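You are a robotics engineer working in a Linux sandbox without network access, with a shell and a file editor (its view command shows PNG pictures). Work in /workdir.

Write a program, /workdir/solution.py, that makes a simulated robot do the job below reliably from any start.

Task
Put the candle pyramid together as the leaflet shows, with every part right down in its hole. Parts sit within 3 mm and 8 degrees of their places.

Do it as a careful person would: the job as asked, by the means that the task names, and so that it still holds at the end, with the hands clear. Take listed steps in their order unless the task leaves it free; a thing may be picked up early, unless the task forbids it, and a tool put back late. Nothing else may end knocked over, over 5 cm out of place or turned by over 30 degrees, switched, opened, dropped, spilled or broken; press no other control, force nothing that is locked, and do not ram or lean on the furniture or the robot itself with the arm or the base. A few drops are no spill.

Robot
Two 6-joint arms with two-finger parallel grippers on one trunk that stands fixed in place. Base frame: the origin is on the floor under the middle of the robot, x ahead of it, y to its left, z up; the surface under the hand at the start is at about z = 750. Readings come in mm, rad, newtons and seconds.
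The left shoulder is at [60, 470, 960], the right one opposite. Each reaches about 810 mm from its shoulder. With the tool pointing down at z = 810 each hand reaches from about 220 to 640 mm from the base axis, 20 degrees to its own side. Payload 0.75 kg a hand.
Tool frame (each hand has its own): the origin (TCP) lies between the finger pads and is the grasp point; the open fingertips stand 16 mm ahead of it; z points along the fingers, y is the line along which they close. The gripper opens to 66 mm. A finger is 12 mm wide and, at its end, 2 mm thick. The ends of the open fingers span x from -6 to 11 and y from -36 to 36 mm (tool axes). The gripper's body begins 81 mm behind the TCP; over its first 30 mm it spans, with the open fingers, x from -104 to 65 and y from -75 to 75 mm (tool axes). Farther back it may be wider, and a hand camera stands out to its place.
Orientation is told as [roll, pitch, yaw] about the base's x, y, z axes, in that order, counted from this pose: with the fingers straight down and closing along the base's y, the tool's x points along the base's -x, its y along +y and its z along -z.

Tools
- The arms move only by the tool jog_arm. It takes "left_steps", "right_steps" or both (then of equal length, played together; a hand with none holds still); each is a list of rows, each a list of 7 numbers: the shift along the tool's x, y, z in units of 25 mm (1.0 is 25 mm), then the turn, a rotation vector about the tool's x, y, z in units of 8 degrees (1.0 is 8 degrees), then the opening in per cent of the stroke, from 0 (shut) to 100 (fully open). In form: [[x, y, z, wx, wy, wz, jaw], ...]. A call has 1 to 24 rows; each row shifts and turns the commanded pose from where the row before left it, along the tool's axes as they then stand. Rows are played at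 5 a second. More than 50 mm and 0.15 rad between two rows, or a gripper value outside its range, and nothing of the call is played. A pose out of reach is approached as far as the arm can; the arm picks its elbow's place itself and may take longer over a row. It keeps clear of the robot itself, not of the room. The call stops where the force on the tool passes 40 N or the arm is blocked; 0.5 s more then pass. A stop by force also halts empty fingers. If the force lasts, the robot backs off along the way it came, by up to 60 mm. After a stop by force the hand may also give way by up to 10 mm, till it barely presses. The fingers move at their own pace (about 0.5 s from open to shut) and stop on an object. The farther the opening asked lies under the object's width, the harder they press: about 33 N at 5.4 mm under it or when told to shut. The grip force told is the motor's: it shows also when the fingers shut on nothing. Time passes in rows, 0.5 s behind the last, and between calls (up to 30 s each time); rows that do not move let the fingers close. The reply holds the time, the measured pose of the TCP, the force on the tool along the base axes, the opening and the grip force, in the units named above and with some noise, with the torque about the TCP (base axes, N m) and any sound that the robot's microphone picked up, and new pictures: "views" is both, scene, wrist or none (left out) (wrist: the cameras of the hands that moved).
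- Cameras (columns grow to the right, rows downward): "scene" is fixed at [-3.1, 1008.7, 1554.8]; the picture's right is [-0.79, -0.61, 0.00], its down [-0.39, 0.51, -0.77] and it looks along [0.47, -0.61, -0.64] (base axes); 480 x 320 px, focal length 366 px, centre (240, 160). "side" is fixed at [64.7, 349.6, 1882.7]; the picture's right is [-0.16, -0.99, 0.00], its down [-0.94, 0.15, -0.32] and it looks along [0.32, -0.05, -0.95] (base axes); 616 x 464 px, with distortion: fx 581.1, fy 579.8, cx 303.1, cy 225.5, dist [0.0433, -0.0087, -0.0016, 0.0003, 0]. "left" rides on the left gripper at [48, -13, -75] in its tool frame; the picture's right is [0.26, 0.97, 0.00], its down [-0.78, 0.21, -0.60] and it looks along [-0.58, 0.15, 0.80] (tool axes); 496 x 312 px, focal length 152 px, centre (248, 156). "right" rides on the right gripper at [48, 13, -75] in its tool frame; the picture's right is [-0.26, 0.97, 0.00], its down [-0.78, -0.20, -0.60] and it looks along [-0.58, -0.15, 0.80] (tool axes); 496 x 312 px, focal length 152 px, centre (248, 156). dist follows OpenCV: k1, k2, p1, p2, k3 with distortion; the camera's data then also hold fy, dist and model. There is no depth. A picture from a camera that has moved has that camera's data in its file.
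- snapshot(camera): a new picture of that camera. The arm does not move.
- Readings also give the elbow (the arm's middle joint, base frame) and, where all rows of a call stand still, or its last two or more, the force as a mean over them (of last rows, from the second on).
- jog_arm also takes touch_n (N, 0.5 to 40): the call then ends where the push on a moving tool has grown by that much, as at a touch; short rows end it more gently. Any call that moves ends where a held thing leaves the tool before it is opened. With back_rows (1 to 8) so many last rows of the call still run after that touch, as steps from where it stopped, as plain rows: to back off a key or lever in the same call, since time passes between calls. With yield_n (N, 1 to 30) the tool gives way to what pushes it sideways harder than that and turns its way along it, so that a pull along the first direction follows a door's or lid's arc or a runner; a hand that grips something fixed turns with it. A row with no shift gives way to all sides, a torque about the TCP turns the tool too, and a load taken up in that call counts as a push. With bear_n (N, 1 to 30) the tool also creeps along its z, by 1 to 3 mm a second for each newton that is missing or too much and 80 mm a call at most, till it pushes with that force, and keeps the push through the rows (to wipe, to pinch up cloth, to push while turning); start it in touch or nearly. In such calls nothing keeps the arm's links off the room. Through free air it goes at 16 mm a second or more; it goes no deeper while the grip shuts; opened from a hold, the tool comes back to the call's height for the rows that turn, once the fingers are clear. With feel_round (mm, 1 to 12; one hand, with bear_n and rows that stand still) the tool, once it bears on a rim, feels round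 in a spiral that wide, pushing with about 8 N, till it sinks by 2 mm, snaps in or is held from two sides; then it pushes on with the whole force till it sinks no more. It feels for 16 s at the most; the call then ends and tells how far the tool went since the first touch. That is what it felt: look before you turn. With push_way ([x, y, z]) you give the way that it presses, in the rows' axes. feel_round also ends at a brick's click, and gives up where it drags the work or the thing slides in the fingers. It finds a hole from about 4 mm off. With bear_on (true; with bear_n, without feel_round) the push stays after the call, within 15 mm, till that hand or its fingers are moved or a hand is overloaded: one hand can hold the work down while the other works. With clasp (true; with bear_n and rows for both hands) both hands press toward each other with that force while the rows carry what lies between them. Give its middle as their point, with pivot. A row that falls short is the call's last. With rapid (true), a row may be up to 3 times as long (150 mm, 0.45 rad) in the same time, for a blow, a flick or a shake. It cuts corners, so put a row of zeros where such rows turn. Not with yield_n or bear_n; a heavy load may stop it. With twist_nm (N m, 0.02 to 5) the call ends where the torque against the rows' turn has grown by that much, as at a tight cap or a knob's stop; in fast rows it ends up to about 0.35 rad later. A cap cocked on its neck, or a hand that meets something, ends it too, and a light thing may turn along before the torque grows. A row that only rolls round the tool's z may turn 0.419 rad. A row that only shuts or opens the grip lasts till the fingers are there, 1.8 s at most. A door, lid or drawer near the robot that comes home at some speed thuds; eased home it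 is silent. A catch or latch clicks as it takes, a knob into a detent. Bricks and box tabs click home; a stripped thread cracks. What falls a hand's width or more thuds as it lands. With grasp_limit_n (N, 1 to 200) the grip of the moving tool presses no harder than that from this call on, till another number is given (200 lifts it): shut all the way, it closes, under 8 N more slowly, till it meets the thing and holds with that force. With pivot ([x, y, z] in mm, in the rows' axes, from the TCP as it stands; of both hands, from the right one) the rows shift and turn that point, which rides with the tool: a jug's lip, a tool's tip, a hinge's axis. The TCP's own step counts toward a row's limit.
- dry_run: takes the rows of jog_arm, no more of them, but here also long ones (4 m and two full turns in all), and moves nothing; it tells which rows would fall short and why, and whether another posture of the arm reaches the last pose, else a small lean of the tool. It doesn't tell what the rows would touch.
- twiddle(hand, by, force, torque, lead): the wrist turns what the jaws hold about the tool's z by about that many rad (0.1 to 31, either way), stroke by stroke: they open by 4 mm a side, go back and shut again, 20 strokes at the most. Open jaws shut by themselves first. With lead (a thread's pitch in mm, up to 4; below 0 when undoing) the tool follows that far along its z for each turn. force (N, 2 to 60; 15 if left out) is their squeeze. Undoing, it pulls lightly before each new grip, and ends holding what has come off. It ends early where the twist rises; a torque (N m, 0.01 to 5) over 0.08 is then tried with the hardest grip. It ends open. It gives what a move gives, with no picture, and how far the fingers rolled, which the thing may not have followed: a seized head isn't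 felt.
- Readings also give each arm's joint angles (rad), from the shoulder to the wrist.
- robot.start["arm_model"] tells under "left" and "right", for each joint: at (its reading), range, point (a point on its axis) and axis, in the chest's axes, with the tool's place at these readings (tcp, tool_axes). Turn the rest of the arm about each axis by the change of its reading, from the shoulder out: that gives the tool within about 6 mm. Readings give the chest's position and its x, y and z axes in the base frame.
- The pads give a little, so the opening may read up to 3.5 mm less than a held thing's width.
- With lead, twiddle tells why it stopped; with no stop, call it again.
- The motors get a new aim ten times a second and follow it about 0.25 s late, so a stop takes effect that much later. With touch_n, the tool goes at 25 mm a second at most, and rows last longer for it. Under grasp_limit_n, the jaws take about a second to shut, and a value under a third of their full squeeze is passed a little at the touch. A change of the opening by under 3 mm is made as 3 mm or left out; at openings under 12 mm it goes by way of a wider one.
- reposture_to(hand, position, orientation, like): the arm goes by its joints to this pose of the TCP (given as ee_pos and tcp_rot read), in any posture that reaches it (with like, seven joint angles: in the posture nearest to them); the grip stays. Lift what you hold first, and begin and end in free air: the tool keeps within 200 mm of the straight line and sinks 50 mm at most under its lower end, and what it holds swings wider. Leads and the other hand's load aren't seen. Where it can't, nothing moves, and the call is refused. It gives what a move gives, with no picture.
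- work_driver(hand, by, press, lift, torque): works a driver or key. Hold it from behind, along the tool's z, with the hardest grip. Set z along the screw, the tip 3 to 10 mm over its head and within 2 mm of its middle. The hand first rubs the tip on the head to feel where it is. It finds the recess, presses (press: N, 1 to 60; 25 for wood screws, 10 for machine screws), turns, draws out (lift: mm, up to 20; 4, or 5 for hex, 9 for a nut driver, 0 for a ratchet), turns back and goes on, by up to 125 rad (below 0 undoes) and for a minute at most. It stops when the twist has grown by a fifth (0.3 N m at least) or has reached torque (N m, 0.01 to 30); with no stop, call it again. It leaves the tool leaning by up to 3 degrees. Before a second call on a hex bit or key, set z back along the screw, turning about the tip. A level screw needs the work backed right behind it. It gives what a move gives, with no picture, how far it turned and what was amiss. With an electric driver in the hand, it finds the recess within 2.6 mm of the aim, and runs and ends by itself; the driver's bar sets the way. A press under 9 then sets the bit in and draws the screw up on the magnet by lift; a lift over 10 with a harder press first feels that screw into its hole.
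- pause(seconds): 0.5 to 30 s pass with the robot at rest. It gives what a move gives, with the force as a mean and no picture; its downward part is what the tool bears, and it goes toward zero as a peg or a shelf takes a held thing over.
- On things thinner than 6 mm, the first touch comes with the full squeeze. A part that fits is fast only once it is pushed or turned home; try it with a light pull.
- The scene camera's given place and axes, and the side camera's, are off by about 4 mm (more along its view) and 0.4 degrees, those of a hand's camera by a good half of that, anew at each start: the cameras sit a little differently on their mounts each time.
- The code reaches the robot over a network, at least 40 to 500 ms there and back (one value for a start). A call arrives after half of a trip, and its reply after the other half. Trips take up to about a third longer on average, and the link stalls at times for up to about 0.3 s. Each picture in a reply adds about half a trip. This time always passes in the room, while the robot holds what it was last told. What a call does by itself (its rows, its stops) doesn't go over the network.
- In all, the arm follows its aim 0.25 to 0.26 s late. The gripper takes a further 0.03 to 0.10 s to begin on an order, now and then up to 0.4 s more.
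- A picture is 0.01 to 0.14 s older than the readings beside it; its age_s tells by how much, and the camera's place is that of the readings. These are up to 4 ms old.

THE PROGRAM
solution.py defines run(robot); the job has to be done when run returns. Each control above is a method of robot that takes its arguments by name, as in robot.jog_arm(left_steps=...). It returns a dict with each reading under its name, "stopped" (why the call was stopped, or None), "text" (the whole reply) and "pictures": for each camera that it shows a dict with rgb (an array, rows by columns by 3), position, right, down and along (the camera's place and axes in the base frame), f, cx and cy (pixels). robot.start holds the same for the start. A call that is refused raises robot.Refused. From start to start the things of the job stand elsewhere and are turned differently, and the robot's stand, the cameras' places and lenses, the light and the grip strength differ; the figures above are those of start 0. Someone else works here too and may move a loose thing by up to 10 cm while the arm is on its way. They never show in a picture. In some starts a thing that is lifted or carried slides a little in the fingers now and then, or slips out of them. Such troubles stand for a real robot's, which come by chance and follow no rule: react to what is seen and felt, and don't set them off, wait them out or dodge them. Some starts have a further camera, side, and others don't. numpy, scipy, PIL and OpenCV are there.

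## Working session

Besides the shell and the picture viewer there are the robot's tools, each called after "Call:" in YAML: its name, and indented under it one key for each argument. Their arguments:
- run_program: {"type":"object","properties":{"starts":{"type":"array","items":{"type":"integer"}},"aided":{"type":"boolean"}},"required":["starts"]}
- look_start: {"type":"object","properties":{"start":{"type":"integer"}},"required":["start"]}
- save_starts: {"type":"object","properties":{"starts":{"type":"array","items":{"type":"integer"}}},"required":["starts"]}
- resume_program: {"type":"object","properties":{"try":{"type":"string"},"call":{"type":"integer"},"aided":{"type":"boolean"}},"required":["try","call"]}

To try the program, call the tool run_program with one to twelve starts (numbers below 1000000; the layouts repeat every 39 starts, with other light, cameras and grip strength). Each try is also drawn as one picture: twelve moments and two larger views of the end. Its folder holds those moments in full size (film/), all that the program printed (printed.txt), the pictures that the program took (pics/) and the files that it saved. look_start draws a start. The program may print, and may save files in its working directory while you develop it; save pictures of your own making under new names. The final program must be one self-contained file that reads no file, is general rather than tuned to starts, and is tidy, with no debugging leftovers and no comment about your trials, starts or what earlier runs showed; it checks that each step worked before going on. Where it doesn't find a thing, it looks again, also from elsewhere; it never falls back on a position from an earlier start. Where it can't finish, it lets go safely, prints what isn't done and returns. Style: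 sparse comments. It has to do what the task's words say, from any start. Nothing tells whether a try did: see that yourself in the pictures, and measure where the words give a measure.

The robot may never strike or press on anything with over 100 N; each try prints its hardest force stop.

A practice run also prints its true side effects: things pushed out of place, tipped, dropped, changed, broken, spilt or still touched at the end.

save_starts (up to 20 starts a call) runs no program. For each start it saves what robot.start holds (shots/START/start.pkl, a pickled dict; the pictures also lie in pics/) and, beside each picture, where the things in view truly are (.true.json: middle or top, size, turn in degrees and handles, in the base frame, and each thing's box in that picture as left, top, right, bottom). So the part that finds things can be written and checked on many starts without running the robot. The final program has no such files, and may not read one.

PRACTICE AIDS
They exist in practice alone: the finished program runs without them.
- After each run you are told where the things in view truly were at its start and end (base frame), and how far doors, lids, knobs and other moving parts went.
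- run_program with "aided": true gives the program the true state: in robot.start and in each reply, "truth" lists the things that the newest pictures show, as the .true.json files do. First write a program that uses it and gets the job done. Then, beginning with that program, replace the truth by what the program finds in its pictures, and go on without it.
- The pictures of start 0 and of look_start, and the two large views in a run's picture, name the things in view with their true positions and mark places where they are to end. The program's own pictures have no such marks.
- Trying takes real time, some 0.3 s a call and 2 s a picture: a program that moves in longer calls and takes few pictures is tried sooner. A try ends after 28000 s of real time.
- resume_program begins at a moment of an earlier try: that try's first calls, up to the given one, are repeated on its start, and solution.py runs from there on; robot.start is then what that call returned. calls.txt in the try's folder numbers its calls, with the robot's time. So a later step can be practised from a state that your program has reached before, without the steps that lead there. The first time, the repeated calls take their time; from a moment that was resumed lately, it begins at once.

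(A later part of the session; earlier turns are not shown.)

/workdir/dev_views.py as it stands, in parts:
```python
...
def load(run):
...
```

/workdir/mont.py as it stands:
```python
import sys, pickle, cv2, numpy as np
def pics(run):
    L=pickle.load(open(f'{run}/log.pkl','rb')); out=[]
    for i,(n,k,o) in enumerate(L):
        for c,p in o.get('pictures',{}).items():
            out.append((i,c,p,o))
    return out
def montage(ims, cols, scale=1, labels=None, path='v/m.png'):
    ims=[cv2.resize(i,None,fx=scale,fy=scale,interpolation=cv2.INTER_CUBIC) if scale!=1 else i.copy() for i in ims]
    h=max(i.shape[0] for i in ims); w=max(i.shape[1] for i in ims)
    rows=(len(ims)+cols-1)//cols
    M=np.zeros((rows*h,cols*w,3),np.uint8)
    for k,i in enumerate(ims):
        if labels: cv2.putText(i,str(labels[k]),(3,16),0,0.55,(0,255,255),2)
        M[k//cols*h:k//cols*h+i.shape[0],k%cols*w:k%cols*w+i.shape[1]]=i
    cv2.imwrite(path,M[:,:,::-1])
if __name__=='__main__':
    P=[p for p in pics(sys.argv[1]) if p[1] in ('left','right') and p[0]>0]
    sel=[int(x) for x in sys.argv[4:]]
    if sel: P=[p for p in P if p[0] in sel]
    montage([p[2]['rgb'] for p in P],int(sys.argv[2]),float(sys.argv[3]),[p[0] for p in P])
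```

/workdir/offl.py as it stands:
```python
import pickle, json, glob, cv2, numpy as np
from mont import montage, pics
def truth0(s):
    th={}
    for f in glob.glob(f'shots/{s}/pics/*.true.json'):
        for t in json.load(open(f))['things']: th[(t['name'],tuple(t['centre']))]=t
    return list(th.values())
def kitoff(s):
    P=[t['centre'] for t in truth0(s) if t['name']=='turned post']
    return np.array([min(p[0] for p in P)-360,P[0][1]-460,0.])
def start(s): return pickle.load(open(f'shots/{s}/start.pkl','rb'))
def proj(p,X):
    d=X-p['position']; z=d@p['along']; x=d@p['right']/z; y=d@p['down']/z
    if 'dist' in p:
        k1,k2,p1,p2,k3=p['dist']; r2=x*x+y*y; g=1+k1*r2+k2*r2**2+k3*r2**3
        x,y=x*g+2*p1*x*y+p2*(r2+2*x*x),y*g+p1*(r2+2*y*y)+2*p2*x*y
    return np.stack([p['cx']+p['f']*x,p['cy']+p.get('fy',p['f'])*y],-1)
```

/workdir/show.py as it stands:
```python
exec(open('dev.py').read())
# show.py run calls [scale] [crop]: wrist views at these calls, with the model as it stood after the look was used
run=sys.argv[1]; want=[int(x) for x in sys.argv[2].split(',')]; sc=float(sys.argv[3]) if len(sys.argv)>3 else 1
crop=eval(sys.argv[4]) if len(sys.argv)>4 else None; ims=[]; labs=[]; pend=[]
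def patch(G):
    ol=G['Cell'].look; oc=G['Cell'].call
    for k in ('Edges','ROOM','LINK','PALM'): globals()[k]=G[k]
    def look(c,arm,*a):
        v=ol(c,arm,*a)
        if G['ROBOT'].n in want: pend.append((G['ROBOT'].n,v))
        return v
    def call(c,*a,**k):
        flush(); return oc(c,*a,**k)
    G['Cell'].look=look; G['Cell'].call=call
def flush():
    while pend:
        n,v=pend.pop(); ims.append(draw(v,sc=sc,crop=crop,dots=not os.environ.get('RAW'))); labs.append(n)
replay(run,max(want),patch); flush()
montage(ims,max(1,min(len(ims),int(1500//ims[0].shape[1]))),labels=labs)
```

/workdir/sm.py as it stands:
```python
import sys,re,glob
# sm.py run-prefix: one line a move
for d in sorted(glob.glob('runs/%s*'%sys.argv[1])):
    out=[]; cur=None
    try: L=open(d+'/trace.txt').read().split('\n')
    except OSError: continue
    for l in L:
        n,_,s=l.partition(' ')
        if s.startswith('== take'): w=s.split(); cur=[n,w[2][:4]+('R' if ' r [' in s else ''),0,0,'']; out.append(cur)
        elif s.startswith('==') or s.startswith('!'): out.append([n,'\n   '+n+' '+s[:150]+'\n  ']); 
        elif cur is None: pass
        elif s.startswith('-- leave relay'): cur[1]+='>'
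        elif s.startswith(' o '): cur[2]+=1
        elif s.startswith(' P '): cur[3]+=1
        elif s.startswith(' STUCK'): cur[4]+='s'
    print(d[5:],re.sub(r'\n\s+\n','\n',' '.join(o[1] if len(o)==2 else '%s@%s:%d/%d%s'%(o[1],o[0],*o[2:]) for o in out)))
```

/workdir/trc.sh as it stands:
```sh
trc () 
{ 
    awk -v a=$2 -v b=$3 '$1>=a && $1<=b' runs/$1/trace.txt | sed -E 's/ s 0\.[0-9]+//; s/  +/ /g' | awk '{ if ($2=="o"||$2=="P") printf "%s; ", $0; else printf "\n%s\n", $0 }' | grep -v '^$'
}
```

Call:
run_program:
  starts: [21,22,26,14,9,5]
  aided: true

```text
start 21: the program crashed; ended at 2269 s after 1516 calls; force stops 0; side effects: none; picture: runs/025_start21/film.png
truly, at the start (base frame, mm): snow disc middle [405.0, 5.0, 787.0], turned -90.0 degrees; wooden fir middle [396.0, 260.0, 794.0], turned -169.0 degrees; wooden snowman middle [537.0, -20.0, 793.0], turned 8.0 degrees; turned post middle [410.0, 310.0, 838.0], turned -90.0 degrees; pyramid candle middle [410.0, -105.0, 797.0], turned -90.0 degrees; turned post middle [490.0, 310.0, 838.0], turned -90.0 degrees; pyramid candle middle [490.0, -105.0, 797.0], turned -90.0 degrees; turned post middle [570.0, 310.0, 838.0], turned -90.0 degrees; pyramid candle middle [570.0, -105.0, 797.0], turned -90.0 degrees; turned post middle [650.0, 310.0, 838.0], turned -90.0 degrees; pyramid candle middle [650.0, -105.0, 797.0], turned -90.0 degrees; cross frame middle [602.0, 497.0, 767.0], turned 143.0 degrees; hub shaft middle [615.0, -28.0, 795.0], turned -113.0 degrees; wooden vane middle [390.0, 444.0, 777.0], turned 90.0 degrees; wooden vane middle [480.0, 444.0, 777.0], turned 90.0 degrees; wooden vane middle [390.0, -225.0, 777.0], turned -90.0 degrees
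truly, at the end (base frame, mm): snow disc middle [523.0, 96.0, 793.0], turned -63.0 degrees; wooden snowman middle [507.0, 127.0, 820.0], turned 69.0 degrees; turned post middle [471.0, 140.0, 838.0], turned -98.0 degrees; pyramid candle middle [605.0, 103.0, 819.0], turned -75.0 degrees; turned post middle [567.0, 148.0, 838.0], turned -99.0 degrees; turned post middle [575.0, 52.0, 838.0], turned -99.0 degrees; pyramid candle middle [516.0, 179.0, 819.0], turned -169.0 degrees; turned post middle [479.0, 44.0, 838.0], turned -115.0 degrees; pyramid candle middle [440.0, 89.0, 819.0], turned 74.0 degrees; cross frame middle [523.0, 96.0, 897.0], turned 95.0 degrees; hub shaft middle [524.0, 97.0, 887.0], turned -124.0 degrees; wooden vane middle [493.0, 161.0, 946.0], turned 116.0 degrees; wooden vane middle [595.0, 91.0, 946.0], turned -4.0 degrees; wooden vane middle [484.0, 37.0, 946.0], turned -124.0 degrees; wooden vane middle [453.0, 102.0, 946.0], turned 176.0 degrees; wooden vane middle [563.0, 156.0, 946.0], turned 56.0 degrees
trouble: the hub shaft is not where it was
trouble: the grip on the vane is wrong
trouble: the grip on the vane is wrong
trouble: the grip on the vane is wrong
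trouble: the grip on the vane is wrong
Traceback (most recent call last):
  File "solution.py", line 2543, in run
    _run(robot if type(robot).__name__ == 'Replay' else _Rec(robot))
    ~~~~^^^^^^^^^^^^^^^^^^^^^^^^^^^^^^^^^^^^^^^^^^^^^^^^^^^^^^^^^^^^
  File "solution.py", line 2467, in run
    job.work()
    ~~~~~~~~^^
  File "solution.py", line 2436, in work
    if not self.step():
           ~~~~~~~~~^^
  File "solution.py", line 2486, in g
    try: r = f(*a, **k)
             ~^^^^^^^^^
  File "solution.py", line 2418, in step
    self.advance(kind)
    ~~~~~~~~~~~~^^^^^^
  File "solution.py", line 2370, in advance
    move = Planner(cell).detour(parts, seats, cost - 1) or move
           ~~~~~~~~~~~~~~~~~~~~^^^^^^^^^^^^^^^^^^^^^^^^
  File "solution.py", line 1761, in detour
    if not best and limit == math.inf and not in_holder(part):
                                              ~~~~~~~~~^^^^^^
ValueError: The truth value of an array with more than one element is ambiguous. Use a.any() or a.all()

start 22: the program ran to its end; ended at 2015 s after 1026 calls; force stops 0; side effects: none; picture: runs/025_start22/film.png
truly, at the start (base frame, mm): snow disc middle [355.0, 155.0, 787.0], turned -90.0 degrees; wooden fir middle [380.0, 382.0, 794.0], turned -167.0 degrees; wooden snowman middle [370.0, 302.0, 793.0], turned 32.0 degrees; turned post middle [360.0, 460.0, 838.0], turned -90.0 degrees; pyramid candle middle [360.0, 45.0, 797.0], turned -90.0 degrees; turned post middle [440.0, 460.0, 838.0], turned -90.0 degrees; pyramid candle middle [440.0, 45.0, 797.0], turned -90.0 degrees; turned post middle [520.0, 460.0, 838.0], turned -90.0 degrees; pyramid candle middle [520.0, 45.0, 797.0], turned -90.0 degrees; turned post middle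 [600.0, 460.0, 838.0], turned -90.0 degrees; pyramid candle middle [600.0, 45.0, 797.0], turned -90.0 degrees; cross frame middle [553.0, 608.0, 767.0], turned 81.0 degrees; hub shaft middle [589.0, 113.0, 848.0], turned -90.0 degrees; wooden vane middle [340.0, 594.0, 777.0], turned 90.0 degrees; wooden vane middle [430.0, 594.0, 777.0], turned 90.0 degrees; wooden vane middle [340.0, -75.0, 777.0], turned -90.0 degrees
truly, at the end (base frame, mm): snow disc middle [515.0, 310.0, 793.0], turned -48.0 degrees; wooden fir middle [538.0, 284.0, 821.0], turned 63.0 degrees; wooden snowman middle [492.0, 335.0, 820.0], turned 55.0 degrees; turned post middle [460.0, 349.0, 838.0], turned -103.0 degrees; pyramid candle middle [529.0, 228.0, 819.0], turned 10.0 degrees; turned post middle [555.0, 365.0, 838.0], turned -89.0 degrees; pyramid candle middle [597.0, 323.0, 819.0], turned -81.0 degrees; turned post middle [476.0, 254.0, 838.0], turned -108.0 degrees; pyramid candle middle [502.0, 391.0, 819.0], turned -142.0 degrees; turned post middle [571.0, 270.0, 838.0], turned -97.0 degrees; pyramid candle middle [434.0, 296.0, 819.0], turned -31.0 degrees; cross frame middle [515.0, 309.0, 897.0], turned 9.0 degrees; hub shaft middle [515.0, 310.0, 887.0], turned -65.0 degrees; wooden vane middle [485.0, 375.0, 946.0], turned 115.0 degrees; wooden vane middle [444.0, 316.0, 946.0], turned 175.0 degrees; wooden vane middle [586.0, 304.0, 946.0], turned -5.0 degrees
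the pyramid is complete

start 26: the program ran to its end; ended at 2455 s after 1325 calls; force stops 0; side effects: none; picture: runs/025_start26/film.png
truly, at the start (base frame, mm): snow disc middle [336.0, 82.0, 787.0], turned 23.0 degrees; wooden fir middle [315.0, 356.0, 794.0], turned 3.0 degrees; wooden snowman middle [312.0, 207.0, 793.0], turned 46.0 degrees; turned post middle [360.0, 410.0, 838.0], turned -90.0 degrees; pyramid candle middle [360.0, -5.0, 797.0], turned -90.0 degrees; turned post middle [440.0, 410.0, 838.0], turned -90.0 degrees; pyramid candle middle [416.0, -54.0, 769.0], turned -87.0 degrees; turned post middle [520.0, 410.0, 838.0], turned -90.0 degrees; pyramid candle middle [522.0, -8.0, 798.0], turned -91.0 degrees; turned post middle [600.0, 410.0, 838.0], turned -90.0 degrees; pyramid candle middle [600.0, -5.0, 797.0], turned -90.0 degrees; cross frame middle [541.0, 607.0, 767.0], turned -164.0 degrees; hub shaft middle [508.0, 2.0, 784.0], turned -26.0 degrees; wooden vane middle [340.0, 544.0, 777.0], turned 90.0 degrees; wooden vane middle [430.0, 545.0, 777.0], turned 90.0 degrees; wooden vane middle [340.0, -125.0, 777.0], turned -90.0 degrees
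truly, at the end (base frame, mm): snow disc middle [520.0, 239.0, 793.0], turned 42.0 degrees; wooden fir middle [545.0, 262.0, 821.0], turned -116.0 degrees; wooden snowman middle [495.0, 216.0, 820.0], turned 63.0 degrees; turned post middle [568.0, 287.0, 838.0], turned -95.0 degrees; pyramid candle middle [603.0, 239.0, 819.0], turned -80.0 degrees; turned post middle [568.0, 191.0, 838.0], turned -110.0 degrees; pyramid candle middle [438.0, 239.0, 819.0], turned 170.0 degrees; turned post middle [472.0, 191.0, 838.0], turned -105.0 degrees; pyramid candle middle [520.0, 156.0, 819.0], turned -8.0 degrees; turned post middle [473.0, 287.0, 838.0], turned -94.0 degrees; pyramid candle middle [521.0, 322.0, 819.0], turned -170.0 degrees; cross frame middle [520.0, 238.0, 897.0], turned 180.0 degrees; hub shaft middle [520.0, 239.0, 887.0], turned -154.0 degrees; wooden vane middle [461.0, 278.0, 946.0], turned 146.0 degrees; wooden vane middle [580.0, 199.0, 946.0], turned -34.0 degrees; wooden vane middle [584.0, 271.0, 946.0], turned 26.0 degrees
the pyramid is complete

start 14: the program ran to its end; ended at 2309 s after 1290 calls; force stops 0; side effects: none; picture: runs/025_start14/film.png
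truly, at the start (base frame, mm): snow disc middle [298.0, 120.0, 783.0], turned -47.0 degrees; wooden fir middle [389.0, 242.0, 774.0], turned 99.0 degrees; wooden snowman middle [340.0, 453.0, 793.0], turned 120.0 degrees; turned post middle [360.0, 410.0, 838.0], turned -90.0 degrees; pyramid candle middle [360.0, -5.0, 797.0], turned -90.0 degrees; turned post middle [440.0, 410.0, 838.0], turned -90.0 degrees; pyramid candle middle [440.0, -5.0, 797.0], turned -90.0 degrees; turned post middle [520.0, 410.0, 838.0], turned -90.0 degrees; pyramid candle middle [520.0, -5.0, 797.0], turned -90.0 degrees; turned post middle [600.0, 410.0, 838.0], turned -90.0 degrees; pyramid candle middle [600.0, -5.0, 797.0], turned -90.0 degrees; cross frame middle [608.0, 563.0, 767.0], turned 45.0 degrees; hub shaft middle [564.0, 79.0, 795.0], turned -72.0 degrees; wooden vane middle [314.0, 544.0, 764.0], turned 40.0 degrees; wooden vane middle [430.0, 544.0, 777.0], turned 90.0 degrees; wooden vane middle [311.0, -153.0, 764.0], turned -52.0 degrees
truly, at the end (base frame, mm): snow disc middle [517.0, 239.0, 793.0], turned 86.0 degrees; wooden fir middle [515.0, 205.0, 821.0], turned 44.0 degrees; wooden snowman middle [519.0, 273.0, 820.0], turned 158.0 degrees; turned post middle [565.0, 191.0, 838.0], turned -99.0 degrees; pyramid candle middle [600.0, 240.0, 819.0], turned -77.0 degrees; turned post middle [564.0, 288.0, 838.0], turned -100.0 degrees; pyramid candle middle [518.0, 155.0, 819.0], turned 20.0 degrees; turned post middle [470.0, 190.0, 838.0], turned -97.0 degrees; pyramid candle middle [515.0, 322.0, 819.0], turned -120.0 degrees; turned post middle [468.0, 286.0, 838.0], turned -99.0 degrees; pyramid candle middle [434.0, 238.0, 819.0], turned -99.0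 degrees; cross frame middle [517.0, 239.0, 897.0], turned 1.0 degrees; hub shaft middle [517.0, 239.0, 887.0], turned 87.0 degrees; wooden vane middle [457.0, 279.0, 946.0], turned 147.0 degrees; wooden vane middle [577.0, 200.0, 946.0], turned -33.0 degrees; wooden vane middle [581.0, 271.0, 946.0], turned 27.0 degrees
the pyramid is complete

start 9: the program crashed; ended at 2137 s after 1159 calls; force stops 0; side effects: none; picture: runs/025_start9/film.png
truly, at the start (base frame, mm): snow disc middle [341.0, 106.0, 782.0], turned 64.0 degrees; wooden fir middle [364.0, 423.0, 794.0], turned 37.0 degrees; wooden snowman middle [383.0, 304.0, 793.0], turned -91.0 degrees; turned post middle [410.0, 410.0, 838.0], turned -90.0 degrees; pyramid candle middle [410.0, -5.0, 797.0], turned -90.0 degrees; turned post middle [490.0, 410.0, 838.0], turned -90.0 degrees; pyramid candle middle [490.0, -5.0, 797.0], turned -90.0 degrees; turned post middle [570.0, 410.0, 838.0], turned -90.0 degrees; pyramid candle middle [570.0, -5.0, 797.0], turned -90.0 degrees; turned post middle [650.0, 410.0, 838.0], turned -90.0 degrees; pyramid candle middle [650.0, -5.0, 797.0], turned -90.0 degrees; cross frame middle [671.0, 567.0, 767.0], turned 89.0 degrees; hub shaft middle [524.0, 69.0, 795.0], turned -179.0 degrees; wooden vane middle [390.0, 544.0, 777.0], turned 90.0 degrees; wooden vane middle [480.0, 545.0, 777.0], turned 90.0 degrees; wooden vane middle [374.0, -142.0, 764.0], turned -34.0 degrees
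truly, at the end (base frame, mm): snow disc middle [500.0, 256.0, 793.0], turned 137.0 degrees; wooden fir middle [525.0, 232.0, 821.0], turned 76.0 degrees; wooden snowman middle [475.0, 279.0, 820.0], turned -82.0 degrees; turned post middle [549.0, 209.0, 838.0], turned -108.0 degrees; pyramid candle middle [583.0, 258.0, 819.0], turned -78.0 degrees; turned post middle [547.0, 305.0, 838.0], turned -97.0 degrees; pyramid candle middle [502.0, 173.0, 819.0], turned 43.0 degrees; turned post middle [454.0, 207.0, 838.0], turned -108.0 degrees; pyramid candle middle [498.0, 339.0, 819.0], turned -54.0 degrees; turned post middle [451.0, 303.0, 838.0], turned -97.0 degrees; pyramid candle middle [417.0, 254.0, 819.0], turned 1.0 degrees; cross frame middle [500.0, 256.0, 897.0], turned 1.0 degrees; hub shaft middle [501.0, 257.0, 887.0], turned 77.0 degrees; wooden vane middle [553.0, 208.0, 946.0], turned -43.0 degrees; wooden vane middle [448.0, 306.0, 946.0], turned 137.0 degrees; wooden vane middle [569.0, 278.0, 945.0], turned 17.0 degrees
trouble: the hub shaft is not where it was
trouble: the hub shaft is not where it was
Traceback (most recent call last):
  File "solution.py", line 2543, in run
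    _run(robot if type(robot).__name__ == 'Replay' else _Rec(robot))
    ~~~~^^^^^^^^^^^^^^^^^^^^^^^^^^^^^^^^^^^^^^^^^^^^^^^^^^^^^^^^^^^^
  File "solution.py", line 2467, in run
    job.work()
    ~~~~~~~~^^
  File "solution.py", line 2436, in work
    if not self.step():
           ~~~~~~~~~^^
  File "solution.py", line 2486, in g
    try: r = f(*a, **k)
             ~^^^^^^^^^
  File "solution.py", line 2418, in step
    self.advance(kind)
    ~~~~~~~~~~~~^^^^^^
  File "solution.py", line 2370, in advance
    move = Planner(cell).detour(parts, seats, cost - 1) or move
           ~~~~~~~~~~~~~~~~~~~~^^^^^^^^^^^^^^^^^^^^^^^^
  File "solution.py", line 1761, in detour
    if not best and limit == math.inf and not in_holder(part):
                                              ~~~~~~~~~^^^^^^
ValueError: The truth value of an array with more than one element is ambiguous. Use a.any() or a.all()

start 5: the program ran to its end; ended at 2189 s after 1500 calls; force stops 0; side effects: none; picture: runs/025_start5/film.png
truly, at the start (base frame, mm): snow disc middle [336.0, 162.0, 785.0], turned -72.0 degrees; wooden fir middle [296.0, -4.0, 794.0], turned -113.0 degrees; wooden snowman middle [494.0, 75.0, 793.0], turned -169.0 degrees; turned post middle [360.0, 410.0, 838.0], turned -90.0 degrees; pyramid candle middle [360.0, -5.0, 797.0], turned -90.0 degrees; turned post middle [440.0, 410.0, 838.0], turned -90.0 degrees; pyramid candle middle [440.0, -5.0, 797.0], turned -90.0 degrees; turned post middle [520.0, 410.0, 838.0], turned -90.0 degrees; pyramid candle middle [520.0, -5.0, 797.0], turned -90.0 degrees; turned post middle [600.0, 410.0, 838.0], turned -90.0 degrees; pyramid candle middle [600.0, -5.0, 797.0], turned -90.0 degrees; cross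 frame middle [591.0, 591.0, 767.0], turned -108.0 degrees; hub shaft middle [589.0, 64.0, 848.0], turned -90.0 degrees; wooden vane middle [340.0, 544.0, 777.0], turned 90.0 degrees; wooden vane middle [430.0, 545.0, 777.0], turned 90.0 degrees; wooden vane middle [340.0, -125.0, 777.0], turned -90.0 degrees
truly, at the end (base frame, mm): snow disc middle [517.0, 239.0, 793.0], turned -81.0 degrees; wooden fir middle [523.0, 206.0, 821.0], turned -75.0 degrees; wooden snowman middle [512.0, 273.0, 820.0], turned -148.0 degrees; turned post middle [470.0, 191.0, 838.0], turned -96.0 degrees; pyramid candle middle [600.0, 241.0, 819.0], turned -75.0 degrees; turned post middle [566.0, 192.0, 838.0], turned -102.0 degrees; pyramid candle middle [519.0, 156.0, 819.0], turned 20.0 degrees; turned post middle [565.0, 288.0, 838.0], turned -104.0 degrees; pyramid candle middle [516.0, 322.0, 819.0], turned -141.0 degrees; turned post middle [468.0, 287.0, 838.0], turned -118.0 degrees; pyramid candle middle [434.0, 238.0, 819.0], turned 65.0 degrees; cross frame middle [517.0, 240.0, 897.0], turned -89.0 degrees; hub shaft middle [517.0, 240.0, 887.0], turned -76.0 degrees; wooden vane middle [586.0, 220.0, 946.0], turned -16.0 degrees; wooden vane middle [448.0, 259.0, 946.0], turned 164.0 degrees; wooden vane middle [534.0, 170.0, 946.0], turned -76.0 degrees
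trouble: the vane is not where it was
trouble: the vane is not where it was
trouble: the vane does not go in
the pyramid is complete
```

```bash
cd /workdir; python sm.py 025; for s in 21 22 26 14 9 5; do grep '== take' runs/025_start$s/trace.txt | tail -1; done
```

```text
025_start14 
   29 == survey 19 seated 0
   hub>@29:12/7 
   48 ! unsure look 0
   51 ! unsure look 0.5
   61 ! unsure look 0.76
   63 ! unsure look 0.81
   71 ! unsure look 0.73
   73 ! unsure look 0.76
   76 ! unsure look 0.78
   78 ! unsure look 0.68
   85 ! unsure look 0.64
   87 ! unsure look 0
   98 ! unsure look 0.19
   100 ! unsure look 0
   107 ! unsure look 0
   116 ! unsure look 0
   126 ! unsure look 0.28
   135 ! unsure look 0
   137 ! unsure look 0
   148 ! unsure look 0
   157 ! unsure look 0
   159 ! unsure look 0.64
   snow@166:2/1 fir>@205:1/0 fir@233:5/3s snow@280:5/1 post@341:3/1 post@386:5/1 post@447:4/1 post@487:3/1 cros@534:3/2s cand@577:5/1 cand@652:5/1 cand@709:3/2s candR>@764:3/2s cand@816:2/1 hub@853:4/2 vane@909:3/1 vane@957:2/1 vane@994:2/1 vane@1030:3/2 
   1083 == drag [-57.3,40.2,0] from [520.8,239.7]
   1103 == dragged [469.4,283] 1.52
   vane@1103:2/1 vaneR@1138:0/0 
   1147 ! replan
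   vaneR>@1147:4/1 
   1164 ! unsure look 0.78
   1173 ! unsure look 0.8
   1176 ! unsure look 0.82
   vane@1206:2/1 
   1247 == drag [50.7,-41.2,0] from [469.4,283]
   1268 == dragged [513.2,239.6] 0.79
   1286 == audit [0.7,1.4] 19
  
025_start21 
   29 == survey 19 seated 0
   snow@29:3/1 fir@68:2/1 snow@106:0/0 
   109 ! TROUBLE the hub shaft is not where it was in take>seize>reach>review>track_loose
   111 ! forget hub shaft
   146 == survey 19 seated 2
   snow@146:22/8s post@350:4/1 post@401:3/1 post@441:2/1 post@478:2/1 cros@508:3/1 
   554 == drag [-57.3,40.2,0] from [572.5,142.8]
   573 == dragged [521.9,184.7] 1.89
   cand@573:2/1 cand@612:2/1 cand@657:2/1 candR>@700:2/1 cand@747:6/2 hub@825:8/2 vane@921:3/1 vane@971:4/2 vane@1028:2/2s 
   1073 == drag [0.3,-89.2,0] from [521.9,184.7]
   1098 == dragged [527.1,92.4] 4.97
   1098 == straighten hub shaft 0.48 turn 20 -43.88
   1126 == straightened 0.31 -25.39
   vaneR@1126:0/0 
   1146 ! TROUBLE the grip on the vane is wrong in take>seize
   vaneR@1148:0/0 
   1162 ! TROUBLE the grip on the vane is wrong in take>seize
   vaneR@1164:0/0 
   1180 ! TROUBLE the grip on the vane is wrong in take>seize
   vaneR@1182:0/0 
   1202 ! TROUBLE the grip on the vane is wrong in take>seize
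   1204 ! kit moved [526,91.8]
   1242 == survey 19 seated 16
   vaneR@1242:3/2s 
   1291 == straighten hub shaft 1.27 turn -60 -24.25
   1318 == straightened 0.53 -85.24
   1318 == straighten hub shaft 0.53 turn -40 -85.24
   1355 == straightened 1.47 -124.42
   vaneR@1355:2/2s 
   1396 == drag [-26.5,49.6,0] from [526,91.8]
   1416 == dragged [496.9,135.8] 3.99
   1416 == straighten hub shaft 3.42 turn -60 -126.51
   1456 == straightened 1.51 176.02
   1456 == drag [23.1,-38.7,0] from [496.9,135.8]
   1476 == dragged [519.4,99.6] 4.38
   1476 == drag [-19.8,41.3,0] from [519.4,99.6]
   1497 == dragged [497,140.1] 4.12
   1497 == drag [23,-42.8,0] from [497,140.1]
   1516 == dragged [521.4,98.7] 4.84
  
025_start22 
   29 == survey 19 seated 0
   snow@29:3/2 fir@71:5/1 snow@122:2/1 post@150:2/1 post@184:2/1 post@217:5/1 post@275:5/1 cros@319:3/1 
   338 ! unsure look 0.51
   cand@360:2/1 cand@393:2/1 cand@427:3/1 cand@474:3/1 hub@518:6/3 vane@598:2/1 vane@634:4/1 vane@676:2/1 vane@710:5/2 
   772 ! unsure look 0
   vane@772:4/3s 
   818 ! unsure look 0.66
   822 ! unsure look 0.74
   825 == drag [-57.3,40.2,0] from [524.4,288.3]
   844 == dragged [472.6,331.9] 1.31
   844 == drag [-18.6,-47.9,0] from [472.6,331.9]
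   867 == dragged [447.1,290.8] 3.33
   vaneR>@867:1/0 vane@912:4/2 
   977 == drag [75.9,1.4,0] from [447.1,290.8]
   1003 == dragged [515.4,307.6] 9.06
   1022 == audit [0.9,0.3] 19
  
025_start26 
   29 == survey 19 seated 0
   hubR>@29:4/1 snow@95:2/1 fir@133:2/1 snow@166:2/1 post@200:8/2 post@297:2/1 post@327:6/2 post@407:3/1 cros@463:3/1 cand@505:2/1 cand@542:2/1 candR>@582:2/1 cand@627:3/2 cand@686:2/2s hub@727:9/2 vane@836:10/4s vane@943:2/1 vane@980:4/2 vane@1051:6/3 
   1122 == drag [-57.3,40.2,0] from [526.3,240.1]
   1144 == dragged [475.8,282] 1.11
   vane@1144:2/1 vaneR>@1192:1/0 vane@1223:2/2s 
   1280 == drag [50,-40.8,0] from [475.8,282]
   1302 == dragged [522.8,238] 0.23
   1320 == audit [0.8,1.7] 19
  
025_start5 
   29 == survey 19 seated 0
   snow@29:2/1 fir@67:2/2s snow@105:2/2s post@146:2/1 post@175:2/1 post@209:2/1 post@245:2/1 cros@277:2/1 
   294 ! unsure look 0.8
   cand@314:6/2 cand@397:3/1 cand@444:2/1 candR>@494:6/4 cand@568:2/1 hub@610:0/0 
   616 ! replan
   hub@616:7/5 vane@712:0/0 
   728 ! stopped stopped in row 7 (left hand): the held thing left the tool; the commanded pose is now the measured one
   728 ! TROUBLE the vane is not where it was in take>slide>follow>play
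   730 ! forget vane
   756 == survey 19 seated 13
   vane@756:2/1 vane@789:7/3 vane@869:0/0 
   876 ! replan
   vane@876:4/2 vane@923:3/2 
   968 == drag [-57.3,40.2,0] from [520.3,236.7]
   988 == dragged [474.1,279.2] 1.32
   vane@988:3/1s 
   1034 ! TROUBLE the vane is not where it was in observe>track_held
   1039 ! let_go
   1047 ! forget vane
   1085 == survey 19 seated 17
   vane@1085:2/1 vaneR>>@1124:26/14s 
   1353 ! TROUBLE the vane does not go in in run>enter
   1357 ! put_away
   vane@1394:3/3s 
   1456 ! unsure look 0.5
   1456 == drag [45.7,-40.9,0] from [474.1,279.2]
   1477 == dragged [513,237.2] 0.96
   1495 == audit [1.9,1] 19
  
025_start9 
   29 == survey 19 seated 0
   hub@29:0/0 
   33 ! TROUBLE the hub shaft is not where it was in take>seize>reach>review>track_loose
   35 ! forget hub shaft
   58 == survey 19 seated 0
   snow@58:2/1 fir@96:2/1 snow@127:4/1 post@169:2/1 post@209:2/1 post@244:3/2 post@283:3/1 cros@332:5/1 vaneR>@401:5/4s 
   470 == drag [-57.3,40.2,0] from [572.7,233.8]
   493 == dragged [521.7,275.9] 1.85
   cand@493:2/1 cand@536:8/6s cand@632:4/1 cand@686:3/1 hub>@729:1/0 
   762 ! TROUBLE the hub shaft is not where it was in step>advance>carry_out>track_loose
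   764 ! forget hub shaft
   800 == survey 19 seated 12
   hub@800:4/2 vane@857:2/1 vane@896:2/1 vane@932:6/2 vane@990:5/2 
   1012 ! unsure look 0.54
   vaneR>@1052:1/0s vane@1084:4/2 
   1140 == drag [-19.4,-46.2,0] from [521.7,275.9]
   1159 == dragged [500.8,246.8] 2.99
  
1355 == take vane r [-100,-316,16] tilt 3 g [10,10] 40 tool 43 c 2.9 t 1955 wall 2767 477 base [-1.5,0.4]
912 == take vane l [-183,-365,15] tilt 29 g [23,10] 20 tool 28 c 0.3 t 1769 wall 2323 314 base [-0.5,0.1]
1223 == take vane l [-184,-367,15] tilt 29 g [23,10] 20 tool 28 c 0.4 t 2220 wall 2836 350 base [-1.3,0.8]
1206 == take vane l [-185,-315,16] tilt 4 g [23,10] 10 tool 6 c 2 t 2112 wall 2748 419 base [-0.6,-1.2]
1084 == take vane l [-192,-399,16] tilt 29 g [23,10] 20 tool 28 c 1.1 t 1981 wall 2633 473 base [-3,3]
1394 == take vane l [-185,-315,18] tilt 2 g [23,10] 10 tool 8 c 0.9 t 1985 wall 2700 413 base [-0.7,-1]
```

```bash
cd /workdir && sed -i 's/not in_holder(part):/in_holder(part) is None:/' src/h_plan.py && . ./trc.sh; trc 025_start21 1098 1300; echo; trc 025_start21 146 350
```

```text
1098 == dragged [527.1,92.4] 4.97
1098 == straighten hub shaft 0.48 turn 20 -43.88
1126 == straightened 0.31 -25.39
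1126 == take vane r [-16,-316,17] tilt 4 g [23,10] 40 tool 44 c 2.8 t 1586 wall 2206 348 base [-1.3,0.5]
1146 ! TROUBLE the grip on the vane is wrong in take>seize
1148 == take vane r [-100,-315,16] tilt 4 g [23,10] 40 tool 44 c 3.4 t 1618 wall 2238 351 base [-1.3,0.5]
1162 ! TROUBLE the grip on the vane is wrong in take>seize
1164 == take vane r [-15,-315,16] tilt 4 g [23,11] 40 tool 43 c 2 t 1638 wall 2262 355 base [-1.4,0.5]
1180 ! TROUBLE the grip on the vane is wrong in take>seize
1182 == take vane r [-100,-315,16] tilt 4 g [23,11] 40 tool 44 c 2 t 1666 wall 2293 358 base [-1.4,0.5]
1202 ! TROUBLE the grip on the vane is wrong in take>seize
1204 ! kit moved [526,91.8]
1242 == survey 19 seated 16
1242 == take vane r [-15,-315,16] tilt 3 g [23,10] 40 tool 43 c 4.4 t 1748 wall 2375 369 base [-1.3,0.4]
1257 taken w 2.8 [-1.4,-0.1,-0.3,0.1,-0.2,0.1]
1257 -- leave final [-21,-10,185] tool 40 c 1.5
1264 o [0.1,0.1,35.1] t 2.4; 1274 o [-1.6,-0.4,17] t 0.7; 1283 o [-0.4,-0.4,19.6] t 1.2; 1285 P [-0.3,0.2,6.6] t 1; 
1287 STUCK [0.4,0.5,1.6]
1288 P [-0.3,0.6,-0.1] t 0.3; 
1291 seated vane [-0.8,0.1,0.8] t 4.6
1291 == straighten hub shaft 1.27 turn -60 -24.25

146 == survey 19 seated 2
146 == take snowman l [-39,-160,0] tilt 1 g [0,58] 40 tool 39 c 1 t 202 wall 217 37 base [-0.2,0.1]
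179 taken w 13.4 [-1,0.1,-0.7,-0.1,-1.1,0.1]
179 -- leave final [-15,32,26] tool 40 c 0.5
185 o [0.3,-1.3,24.2] t 0.9; 190 o [1.5,0.8,11.9] t 0.8; 199 o [0.8,0.3,15] t 1.4; 208 o [0.5,0.2,12.9] t 1.1; 210 P [2.3,0.9,8.1] t 0.4; 214 o [-1.5,-0.4,8.6] t 3.1; 224 o [0.2,0.5,11.4] t 2; 226 P [1.8,1.8,7.9] t 1.3; 230 o [-1.6,-0.5,10.4] t 3.6 off [0.7,0.7]; 234 o [1.4,0,11.3] t 1.3 off [0.7,0.7]; 243 o [0.3,0.3,10.7] t 1.4 off [0.7,0.7]; 245 P [1.6,0,7.9] t 1 off [0.7,0.7]; 250 o [-1.8,-0.5,9.8] t 3.1 off [-0.7,-0.7]; 253 o [0.7,0.7,10.4] t 1.2 off [-0.7,-0.7]; 256 o [0.5,0.2,10] t 1 off [-0.7,-0.7]; 258 P [1.9,0.3,7.9] t 0.7 off [-0.7,-0.7]; 263 o [-1.9,-0.5,9.6] t 2.7 off [-0.7,0.7]; 273 o [1.2,-0.1,10] t 1.2 off [-0.7,0.7]; 276 o [0.4,-0.6,10.2] t 1 off [-0.7,0.7]; 285 o [-0.1,-0.7,10] t 0.9 off [-0.7,0.7]; 287 P [-0.1,-0.7,8.4] t 0.5 off [-0.7,0.7]; 298 o [-1.2,0.1,10.1] t 3.4 off [0.7,-0.7]; 308 o [-0.2,-0.8,11.5] t 1.6 off [0.7,-0.7]; 311 o [0.7,0.3,12.3] t 1.3 off [0.7,-0.7]; 320 o [-0.5,0.1,12.1] t 0.7 off [0.7,-0.7]; 322 P [0.2,0.5,8.1] t 0.4 off [0.7,-0.7]; 332 o [-2,-0.3,9.6] t 2.8 off [1.4,1.4]; 339 o [0.5,-0.2,11.3] t 1.3 off [1.4,1.4]; 341 P [2.4,0.8,3.6] t 0.5 off [1.4,1.4]; 
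343 STUCK [0.5,0.4,0.9]
344 P [2.3,1.4,0.6] t 2 off [0.7,0.7]; 
347 doubt snowman [0,0.1,2.4] t 0.8
350 seated snowman [0.7,0.9,0.1] t 2.5
350 == take post l [-6,169,5] tilt 1 g [0,118] 30 tool 31 c 0 t 436 wall 502 47 base [-1,0]
```

View /workdir/runs/025_start22/film.png

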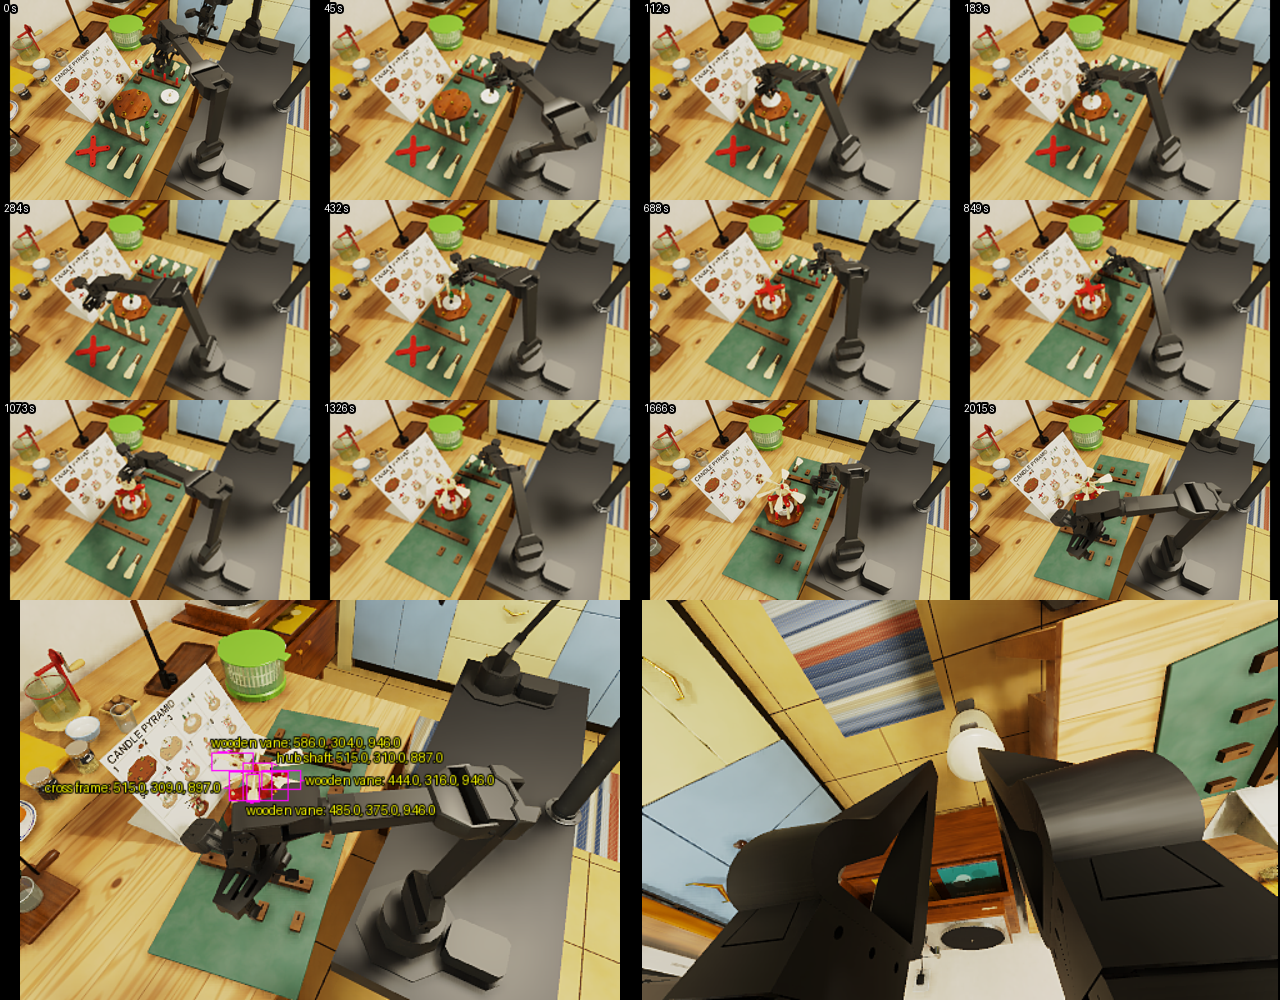

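```bash
cd /workdir && cat fl.py; sed -n '1136,1148p;1156,1164p' runs/025_start21/calls.txt | cut -c1-220; python fl.py 025_start21 1140 1148 right vane | cut -c1-250; python show.py runs/025_start21 "1142,1145,1161,1179,1201,1253" 1.3
```

```text
import pickle,sys,numpy as np
d,a,b=sys.argv[1],int(sys.argv[2]),int(sys.argv[3]); side=(sys.argv[4:] or ['left'])[0]
f=open('runs/%s/rec.pkl'%d,'rb'); n=-1
while n<b:
    name,k,o=pickle.load(f); n+=1
    if n>=a and isinstance(o,dict):
        if name=='snapshot':
            t=[(x['name'][-6:],[[round(u) for u in v] for v in x.values() if isinstance(v,list) and len(v)==3][0]) for x in o.get('truth',[]) if len(sys.argv)>5 and any(w in x['name'] for w in sys.argv[5].split(','))]
            print(n,'snap',t); continue
        r=k.get(side+'_steps',[])
        print(n,name[:4],len(r),'t%.1f'%o['time'],o[side+'_ee_pos'],np.round(np.degrees(o[side+'_tcp_rot']),1),'F',o[side+'_force'],'w',o[side+'_gripper_width'],[l for l in o['text'].split('\n') if 'sound' in l or 'heard' in l or 'microph' in l],o['stopped'] or '')
1136 1605.9 s jog_arm
1137 1607.1 s jog_arm
1138 1607.2 s snapshot
1139 1609.0 s jog_arm
1140 1610.2 s jog_arm
1141 1611.3 s jog_arm
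1142 1612.5 s jog_arm
1143 1612.6 s snapshot
1144 1614.1 s jog_arm
1145 1615.5 s jog_arm
1146 1617.9 s jog_arm
1147 1617.9 s snapshot
1148 1618.0 s snapshot
1156 1629.8 s snapshot
1157 1631.5 s jog_arm
1158 1632.7 s jog_arm
1159 1632.8 s snapshot
1160 1634.3 s jog_arm
1161 1635.6 s jog_arm
1162 1638.0 s jog_arm
1163 1638.1 s snapshot
1164 1638.2 s snapshot
1140 jog_ 3 t1610.2 [553.7, -258.8, 804.8] [  6.6 -47.5  84.8] F [0.3, -1.1, -0.2] w 24.4 [] 
1141 jog_ 3 t1611.3 [554.0, -258.5, 805.0] [  6.6 -47.5  84.7] F [-1.2, -0.4, -0.8] w 24.4 [] 
1142 jog_ 3 t1612.5 [553.6, -257.3, 805.2] [  6.5 -47.6  84.8] F [0.4, -0.9, 0.3] w 24.4 [] 
1143 snap [('n vane', [535, 18, 946]), ('n vane', [465, 120, 946]), ('n vane', [588, 129, 946])]
1144 jog_ 3 t1614.1 [554.5, -256.8, 806.2] [  6.2 -47.7  85.1] F [2.1, 2.4, -0.4] w 7.7 [] 
1145 jog_ 3 t1615.5 [554.4, -256.9, 806.1] [  6.2 -47.6  85.2] F [0.6, 0.5, -0.6] w 23.7 [] 
1146 jog_ 9 t1617.9 [555.5, -284.2, 836.2] [  6.1 -47.8  85.4] F [-1.7, -0.1, -0.2] w 23.7 [] 
1147 snap [('n vane', [535, 18, 946]), ('n vane', [464, 120, 946]), ('n vane', [588, 129, 946])]
1148 snap [('n vane', [535, 18, 946]), ('n vane', [464, 120, 946]), ('n vane', [588, 129, 946])]
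diverged 1Traceback (most recent call last):
  File "/workdir/show.py", line 19, in <module>
    montage(ims,max(1,min(len(ims),int(1500//ims[0].shape[1]))),labels=labs)
                                             ~~~^^^
IndexError: list index out of range
```

```bash
cd /workdir && cat dev.py show.py trc.sh; for n in 1160 1178 1200 1255; do python fl.py 025_start21 $n $n right; done
```

```text
import glob, pickle, sys, time, os
exec(compile(''.join(open(f).read() for f in sorted(glob.glob('/workdir/src/?_*.py'))),'all.py','exec'))
import offl
from mont import montage
np.set_printoptions(suppress=True,linewidth=200,precision=2)
def rec(run):
    f=open(f'{run}/rec.pkl','rb'); out=[]
    try:
        while 1: out.append(pickle.load(f))
    except EOFError: return out
def dec(o):
    if isinstance(o,dict) and o.get('pictures'): o=dict(o,pictures={c:dict(p,rgb=cv2.imdecode(p['rgb'],1)) if p['rgb'].ndim<3 else p for c,p in o['pictures'].items()})
    return o
def draw(view,targets=None,sc=2,crop=None,dots=True):
    im=cv2.resize((255*(view.rgb/255.)**0.8).astype(np.uint8),None,fx=sc,fy=sc,interpolation=cv2.INTER_CUBIC)
    e=Edges(view,[b for b in view.bodies if b.shape not in (ROOM,LINK,PALM)] if targets is None else targets)
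    if len(e.uv) and dots:
        r,q=e.search(2)
        for uv,a,b in zip(e.uv,r,q):
            u,v=np.round((uv+0.5)*sc-0.5).astype(int); im[v-(sc>1.5):v+1,u-(sc>1.5):u+1]=(0,255,255) if abs(a)<.9 and b>.25 else (255,0,255)
    if crop: im=im[int(crop[1]*sc):int(crop[3]*sc),int(crop[0]*sc):int(crop[2]*sc)].copy()
    return im
class Done(BaseException): pass
class Replay:
    class Refused(Exception): pass
    def __init__(s,run,stop=None): s.R=rec(run); s.start=dec(s.R[0][2]); s.n=0; s.stop=min(stop or 10**6,len(s.R)-1); s.bad=0
    def __getattr__(s,name):
        def f(**k):
            if s.n>=s.stop: raise Done()
            s.n+=1; n,kk,o=s.R[s.n]
            if n!=name or set(k)!=set(kk) or any(np.shape(k[a])!=np.shape(kk[a]) for a in k):
                if not s.bad: print('DIVERGED at',s.n,name,n)
                s.bad+=1
                if n!=name: raise Done()
            if isinstance(o,str): raise s.Refused(o)
            return dec(o)
        return f
def replay(run,stop=None,patch=None,quiet=True,src=None):
    import io,contextlib
    G={'__name__':'sol'}; exec(compile(open(src or run+'/solution.py').read(),'sol.py','exec'),G); r=Replay(run,stop); G['ROBOT']=r
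    if patch: patch(G)
    cwd=os.getcwd(); os.chdir('/tmp')
    try:
        with contextlib.redirect_stdout(io.StringIO() if quiet else sys.stdout): G['run'](r)
    except Done as e:
        tb=e.__traceback__; G['FRAMES']=[]
        while tb: G['FRAMES'].append(tb.tb_frame); tb=tb.tb_next
    except Exception as e: print('ended by',repr(e))
    finally: os.chdir(cwd)
    if r.bad: print('diverged',r.bad)
    return G
exec(open('dev.py').read())
# show.py run calls [scale] [crop]: wrist views at these calls, with the model as it stood after the look was used
run=sys.argv[1]; want=[int(x) for x in sys.argv[2].split(',')]; sc=float(sys.argv[3]) if len(sys.argv)>3 else 1
crop=eval(sys.argv[4]) if len(sys.argv)>4 else None; ims=[]; labs=[]; pend=[]
def patch(G):
    ol=G['Cell'].look; oc=G['Cell'].call
    for k in ('Edges','ROOM','LINK','PALM'): globals()[k]=G[k]
    def look(c,arm,*a):
        v=ol(c,arm,*a)
        if G['ROBOT'].n in want: pend.append((G['ROBOT'].n,v))
        return v
    def call(c,*a,**k):
        flush(); return oc(c,*a,**k)
    G['Cell'].look=look; G['Cell'].call=call
def flush():
    while pend:
        n,v=pend.pop(); ims.append(draw(v,sc=sc,crop=crop,dots=not os.environ.get('RAW'))); labs.append(n)
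replay(run,max(want),patch); flush()
montage(ims,max(1,min(len(ims),int(1500//ims[0].shape[1]))),labels=labs)
trc () 
{ 
    awk -v a=$2 -v b=$3 '$1>=a && $1<=b' runs/$1/trace.txt | sed -E 's/ s 0\.[0-9]+//; s/  +/ /g' | awk '{ if ($2=="o"||$2=="P") printf "%s; ", $0; else printf "\n%s\n", $0 }' | grep -v '^$'
}
1160 jog_ 3 t1634.3 [470.7, -263.4, 804.4] [  5.5 -47.4  85. ] F [0.1, -0.7, 0.9] w 7.1 [] 
1178 jog_ 3 t1662.7 [553.4, -260.7, 802.3] [ -5.3  46.4 -95.6] F [2.3, 0.0, 0.3] w 8.8 [] 
1200 jog_ 3 t1689.7 [470.4, -267.1, 802.4] [ -6.   47.1 -94.6] F [1.5, 1.2, 0.3] w 8.0 [] 
1255 jog_ 3 t1767.9 [551.0, -257.2, 806.1] [  6.3 -46.8  82.7] F [-0.9, -1.3, 1.1] w 2.9 [] 
```

```bash
cd /workdir && grep -n snapshot runs/025_start21/calls.txt | awk '$1+0>1125 && $1+0<1260' | cut -d: -f2 | cut -d' ' -f1 | tr '\n' ' '; time python show.py runs/025_start21 "1143,1159,1177,1254" 1.5
```

```text
1126 1132 1135 1138 1143 1147 1148 1151 1154 1156 1159 1163 1164 1168 1171 1173 1177 1181 1182 1185 1188 1191 1199 1203 1204 1205 1206 1211 1214 1217 1220 1223 1226 1227 1228 1234 1237 1240 1241 1242 1245 1248 1250 1254 1257 diverged 1Traceback (most recent call last):
  File "/workdir/show.py", line 19, in <module>
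    montage(ims,max(1,min(len(ims),int(1500//ims[0].shape[1]))),labels=labs)
                                             ~~~^^^
IndexError: list index out of range

real	5m43.562s
user	5m47.301s
sys	0m0.315s
```

```bash
cd /workdir && cat > raw.py <<'E'
import pickle,sys,cv2,numpy as np
from mont import montage
run=sys.argv[1]; want=[int(x) for x in sys.argv[2].split(',')]; sc=float(sys.argv[3]) if len(sys.argv)>3 else 1
crop=eval(sys.argv[4]) if len(sys.argv)>4 else None
f=open('runs/%s/rec.pkl'%run,'rb'); ims=[]; labs=[]
for n in range(max(want)+1):
    name,k,o=pickle.load(f)
    if n in want:
        for c,p in o['pictures'].items():
            im=cv2.imdecode(p['rgb'],1)
            if crop: im=im[crop[1]:crop[3],crop[0]:crop[2]]
            ims.append(cv2.resize((255*(im/255.)**0.8).astype(np.uint8),None,fx=sc,fy=sc,interpolation=cv2.INTER_CUBIC)); labs.append(n)
montage(ims,max(1,min(len(ims),int(1500//ims[0].shape[1]))),labels=labs)
E
python raw.py 025_start21 1143,1159,1177,1254 2.4 "(100,20,400,230)"
```

```text
(no output)
```

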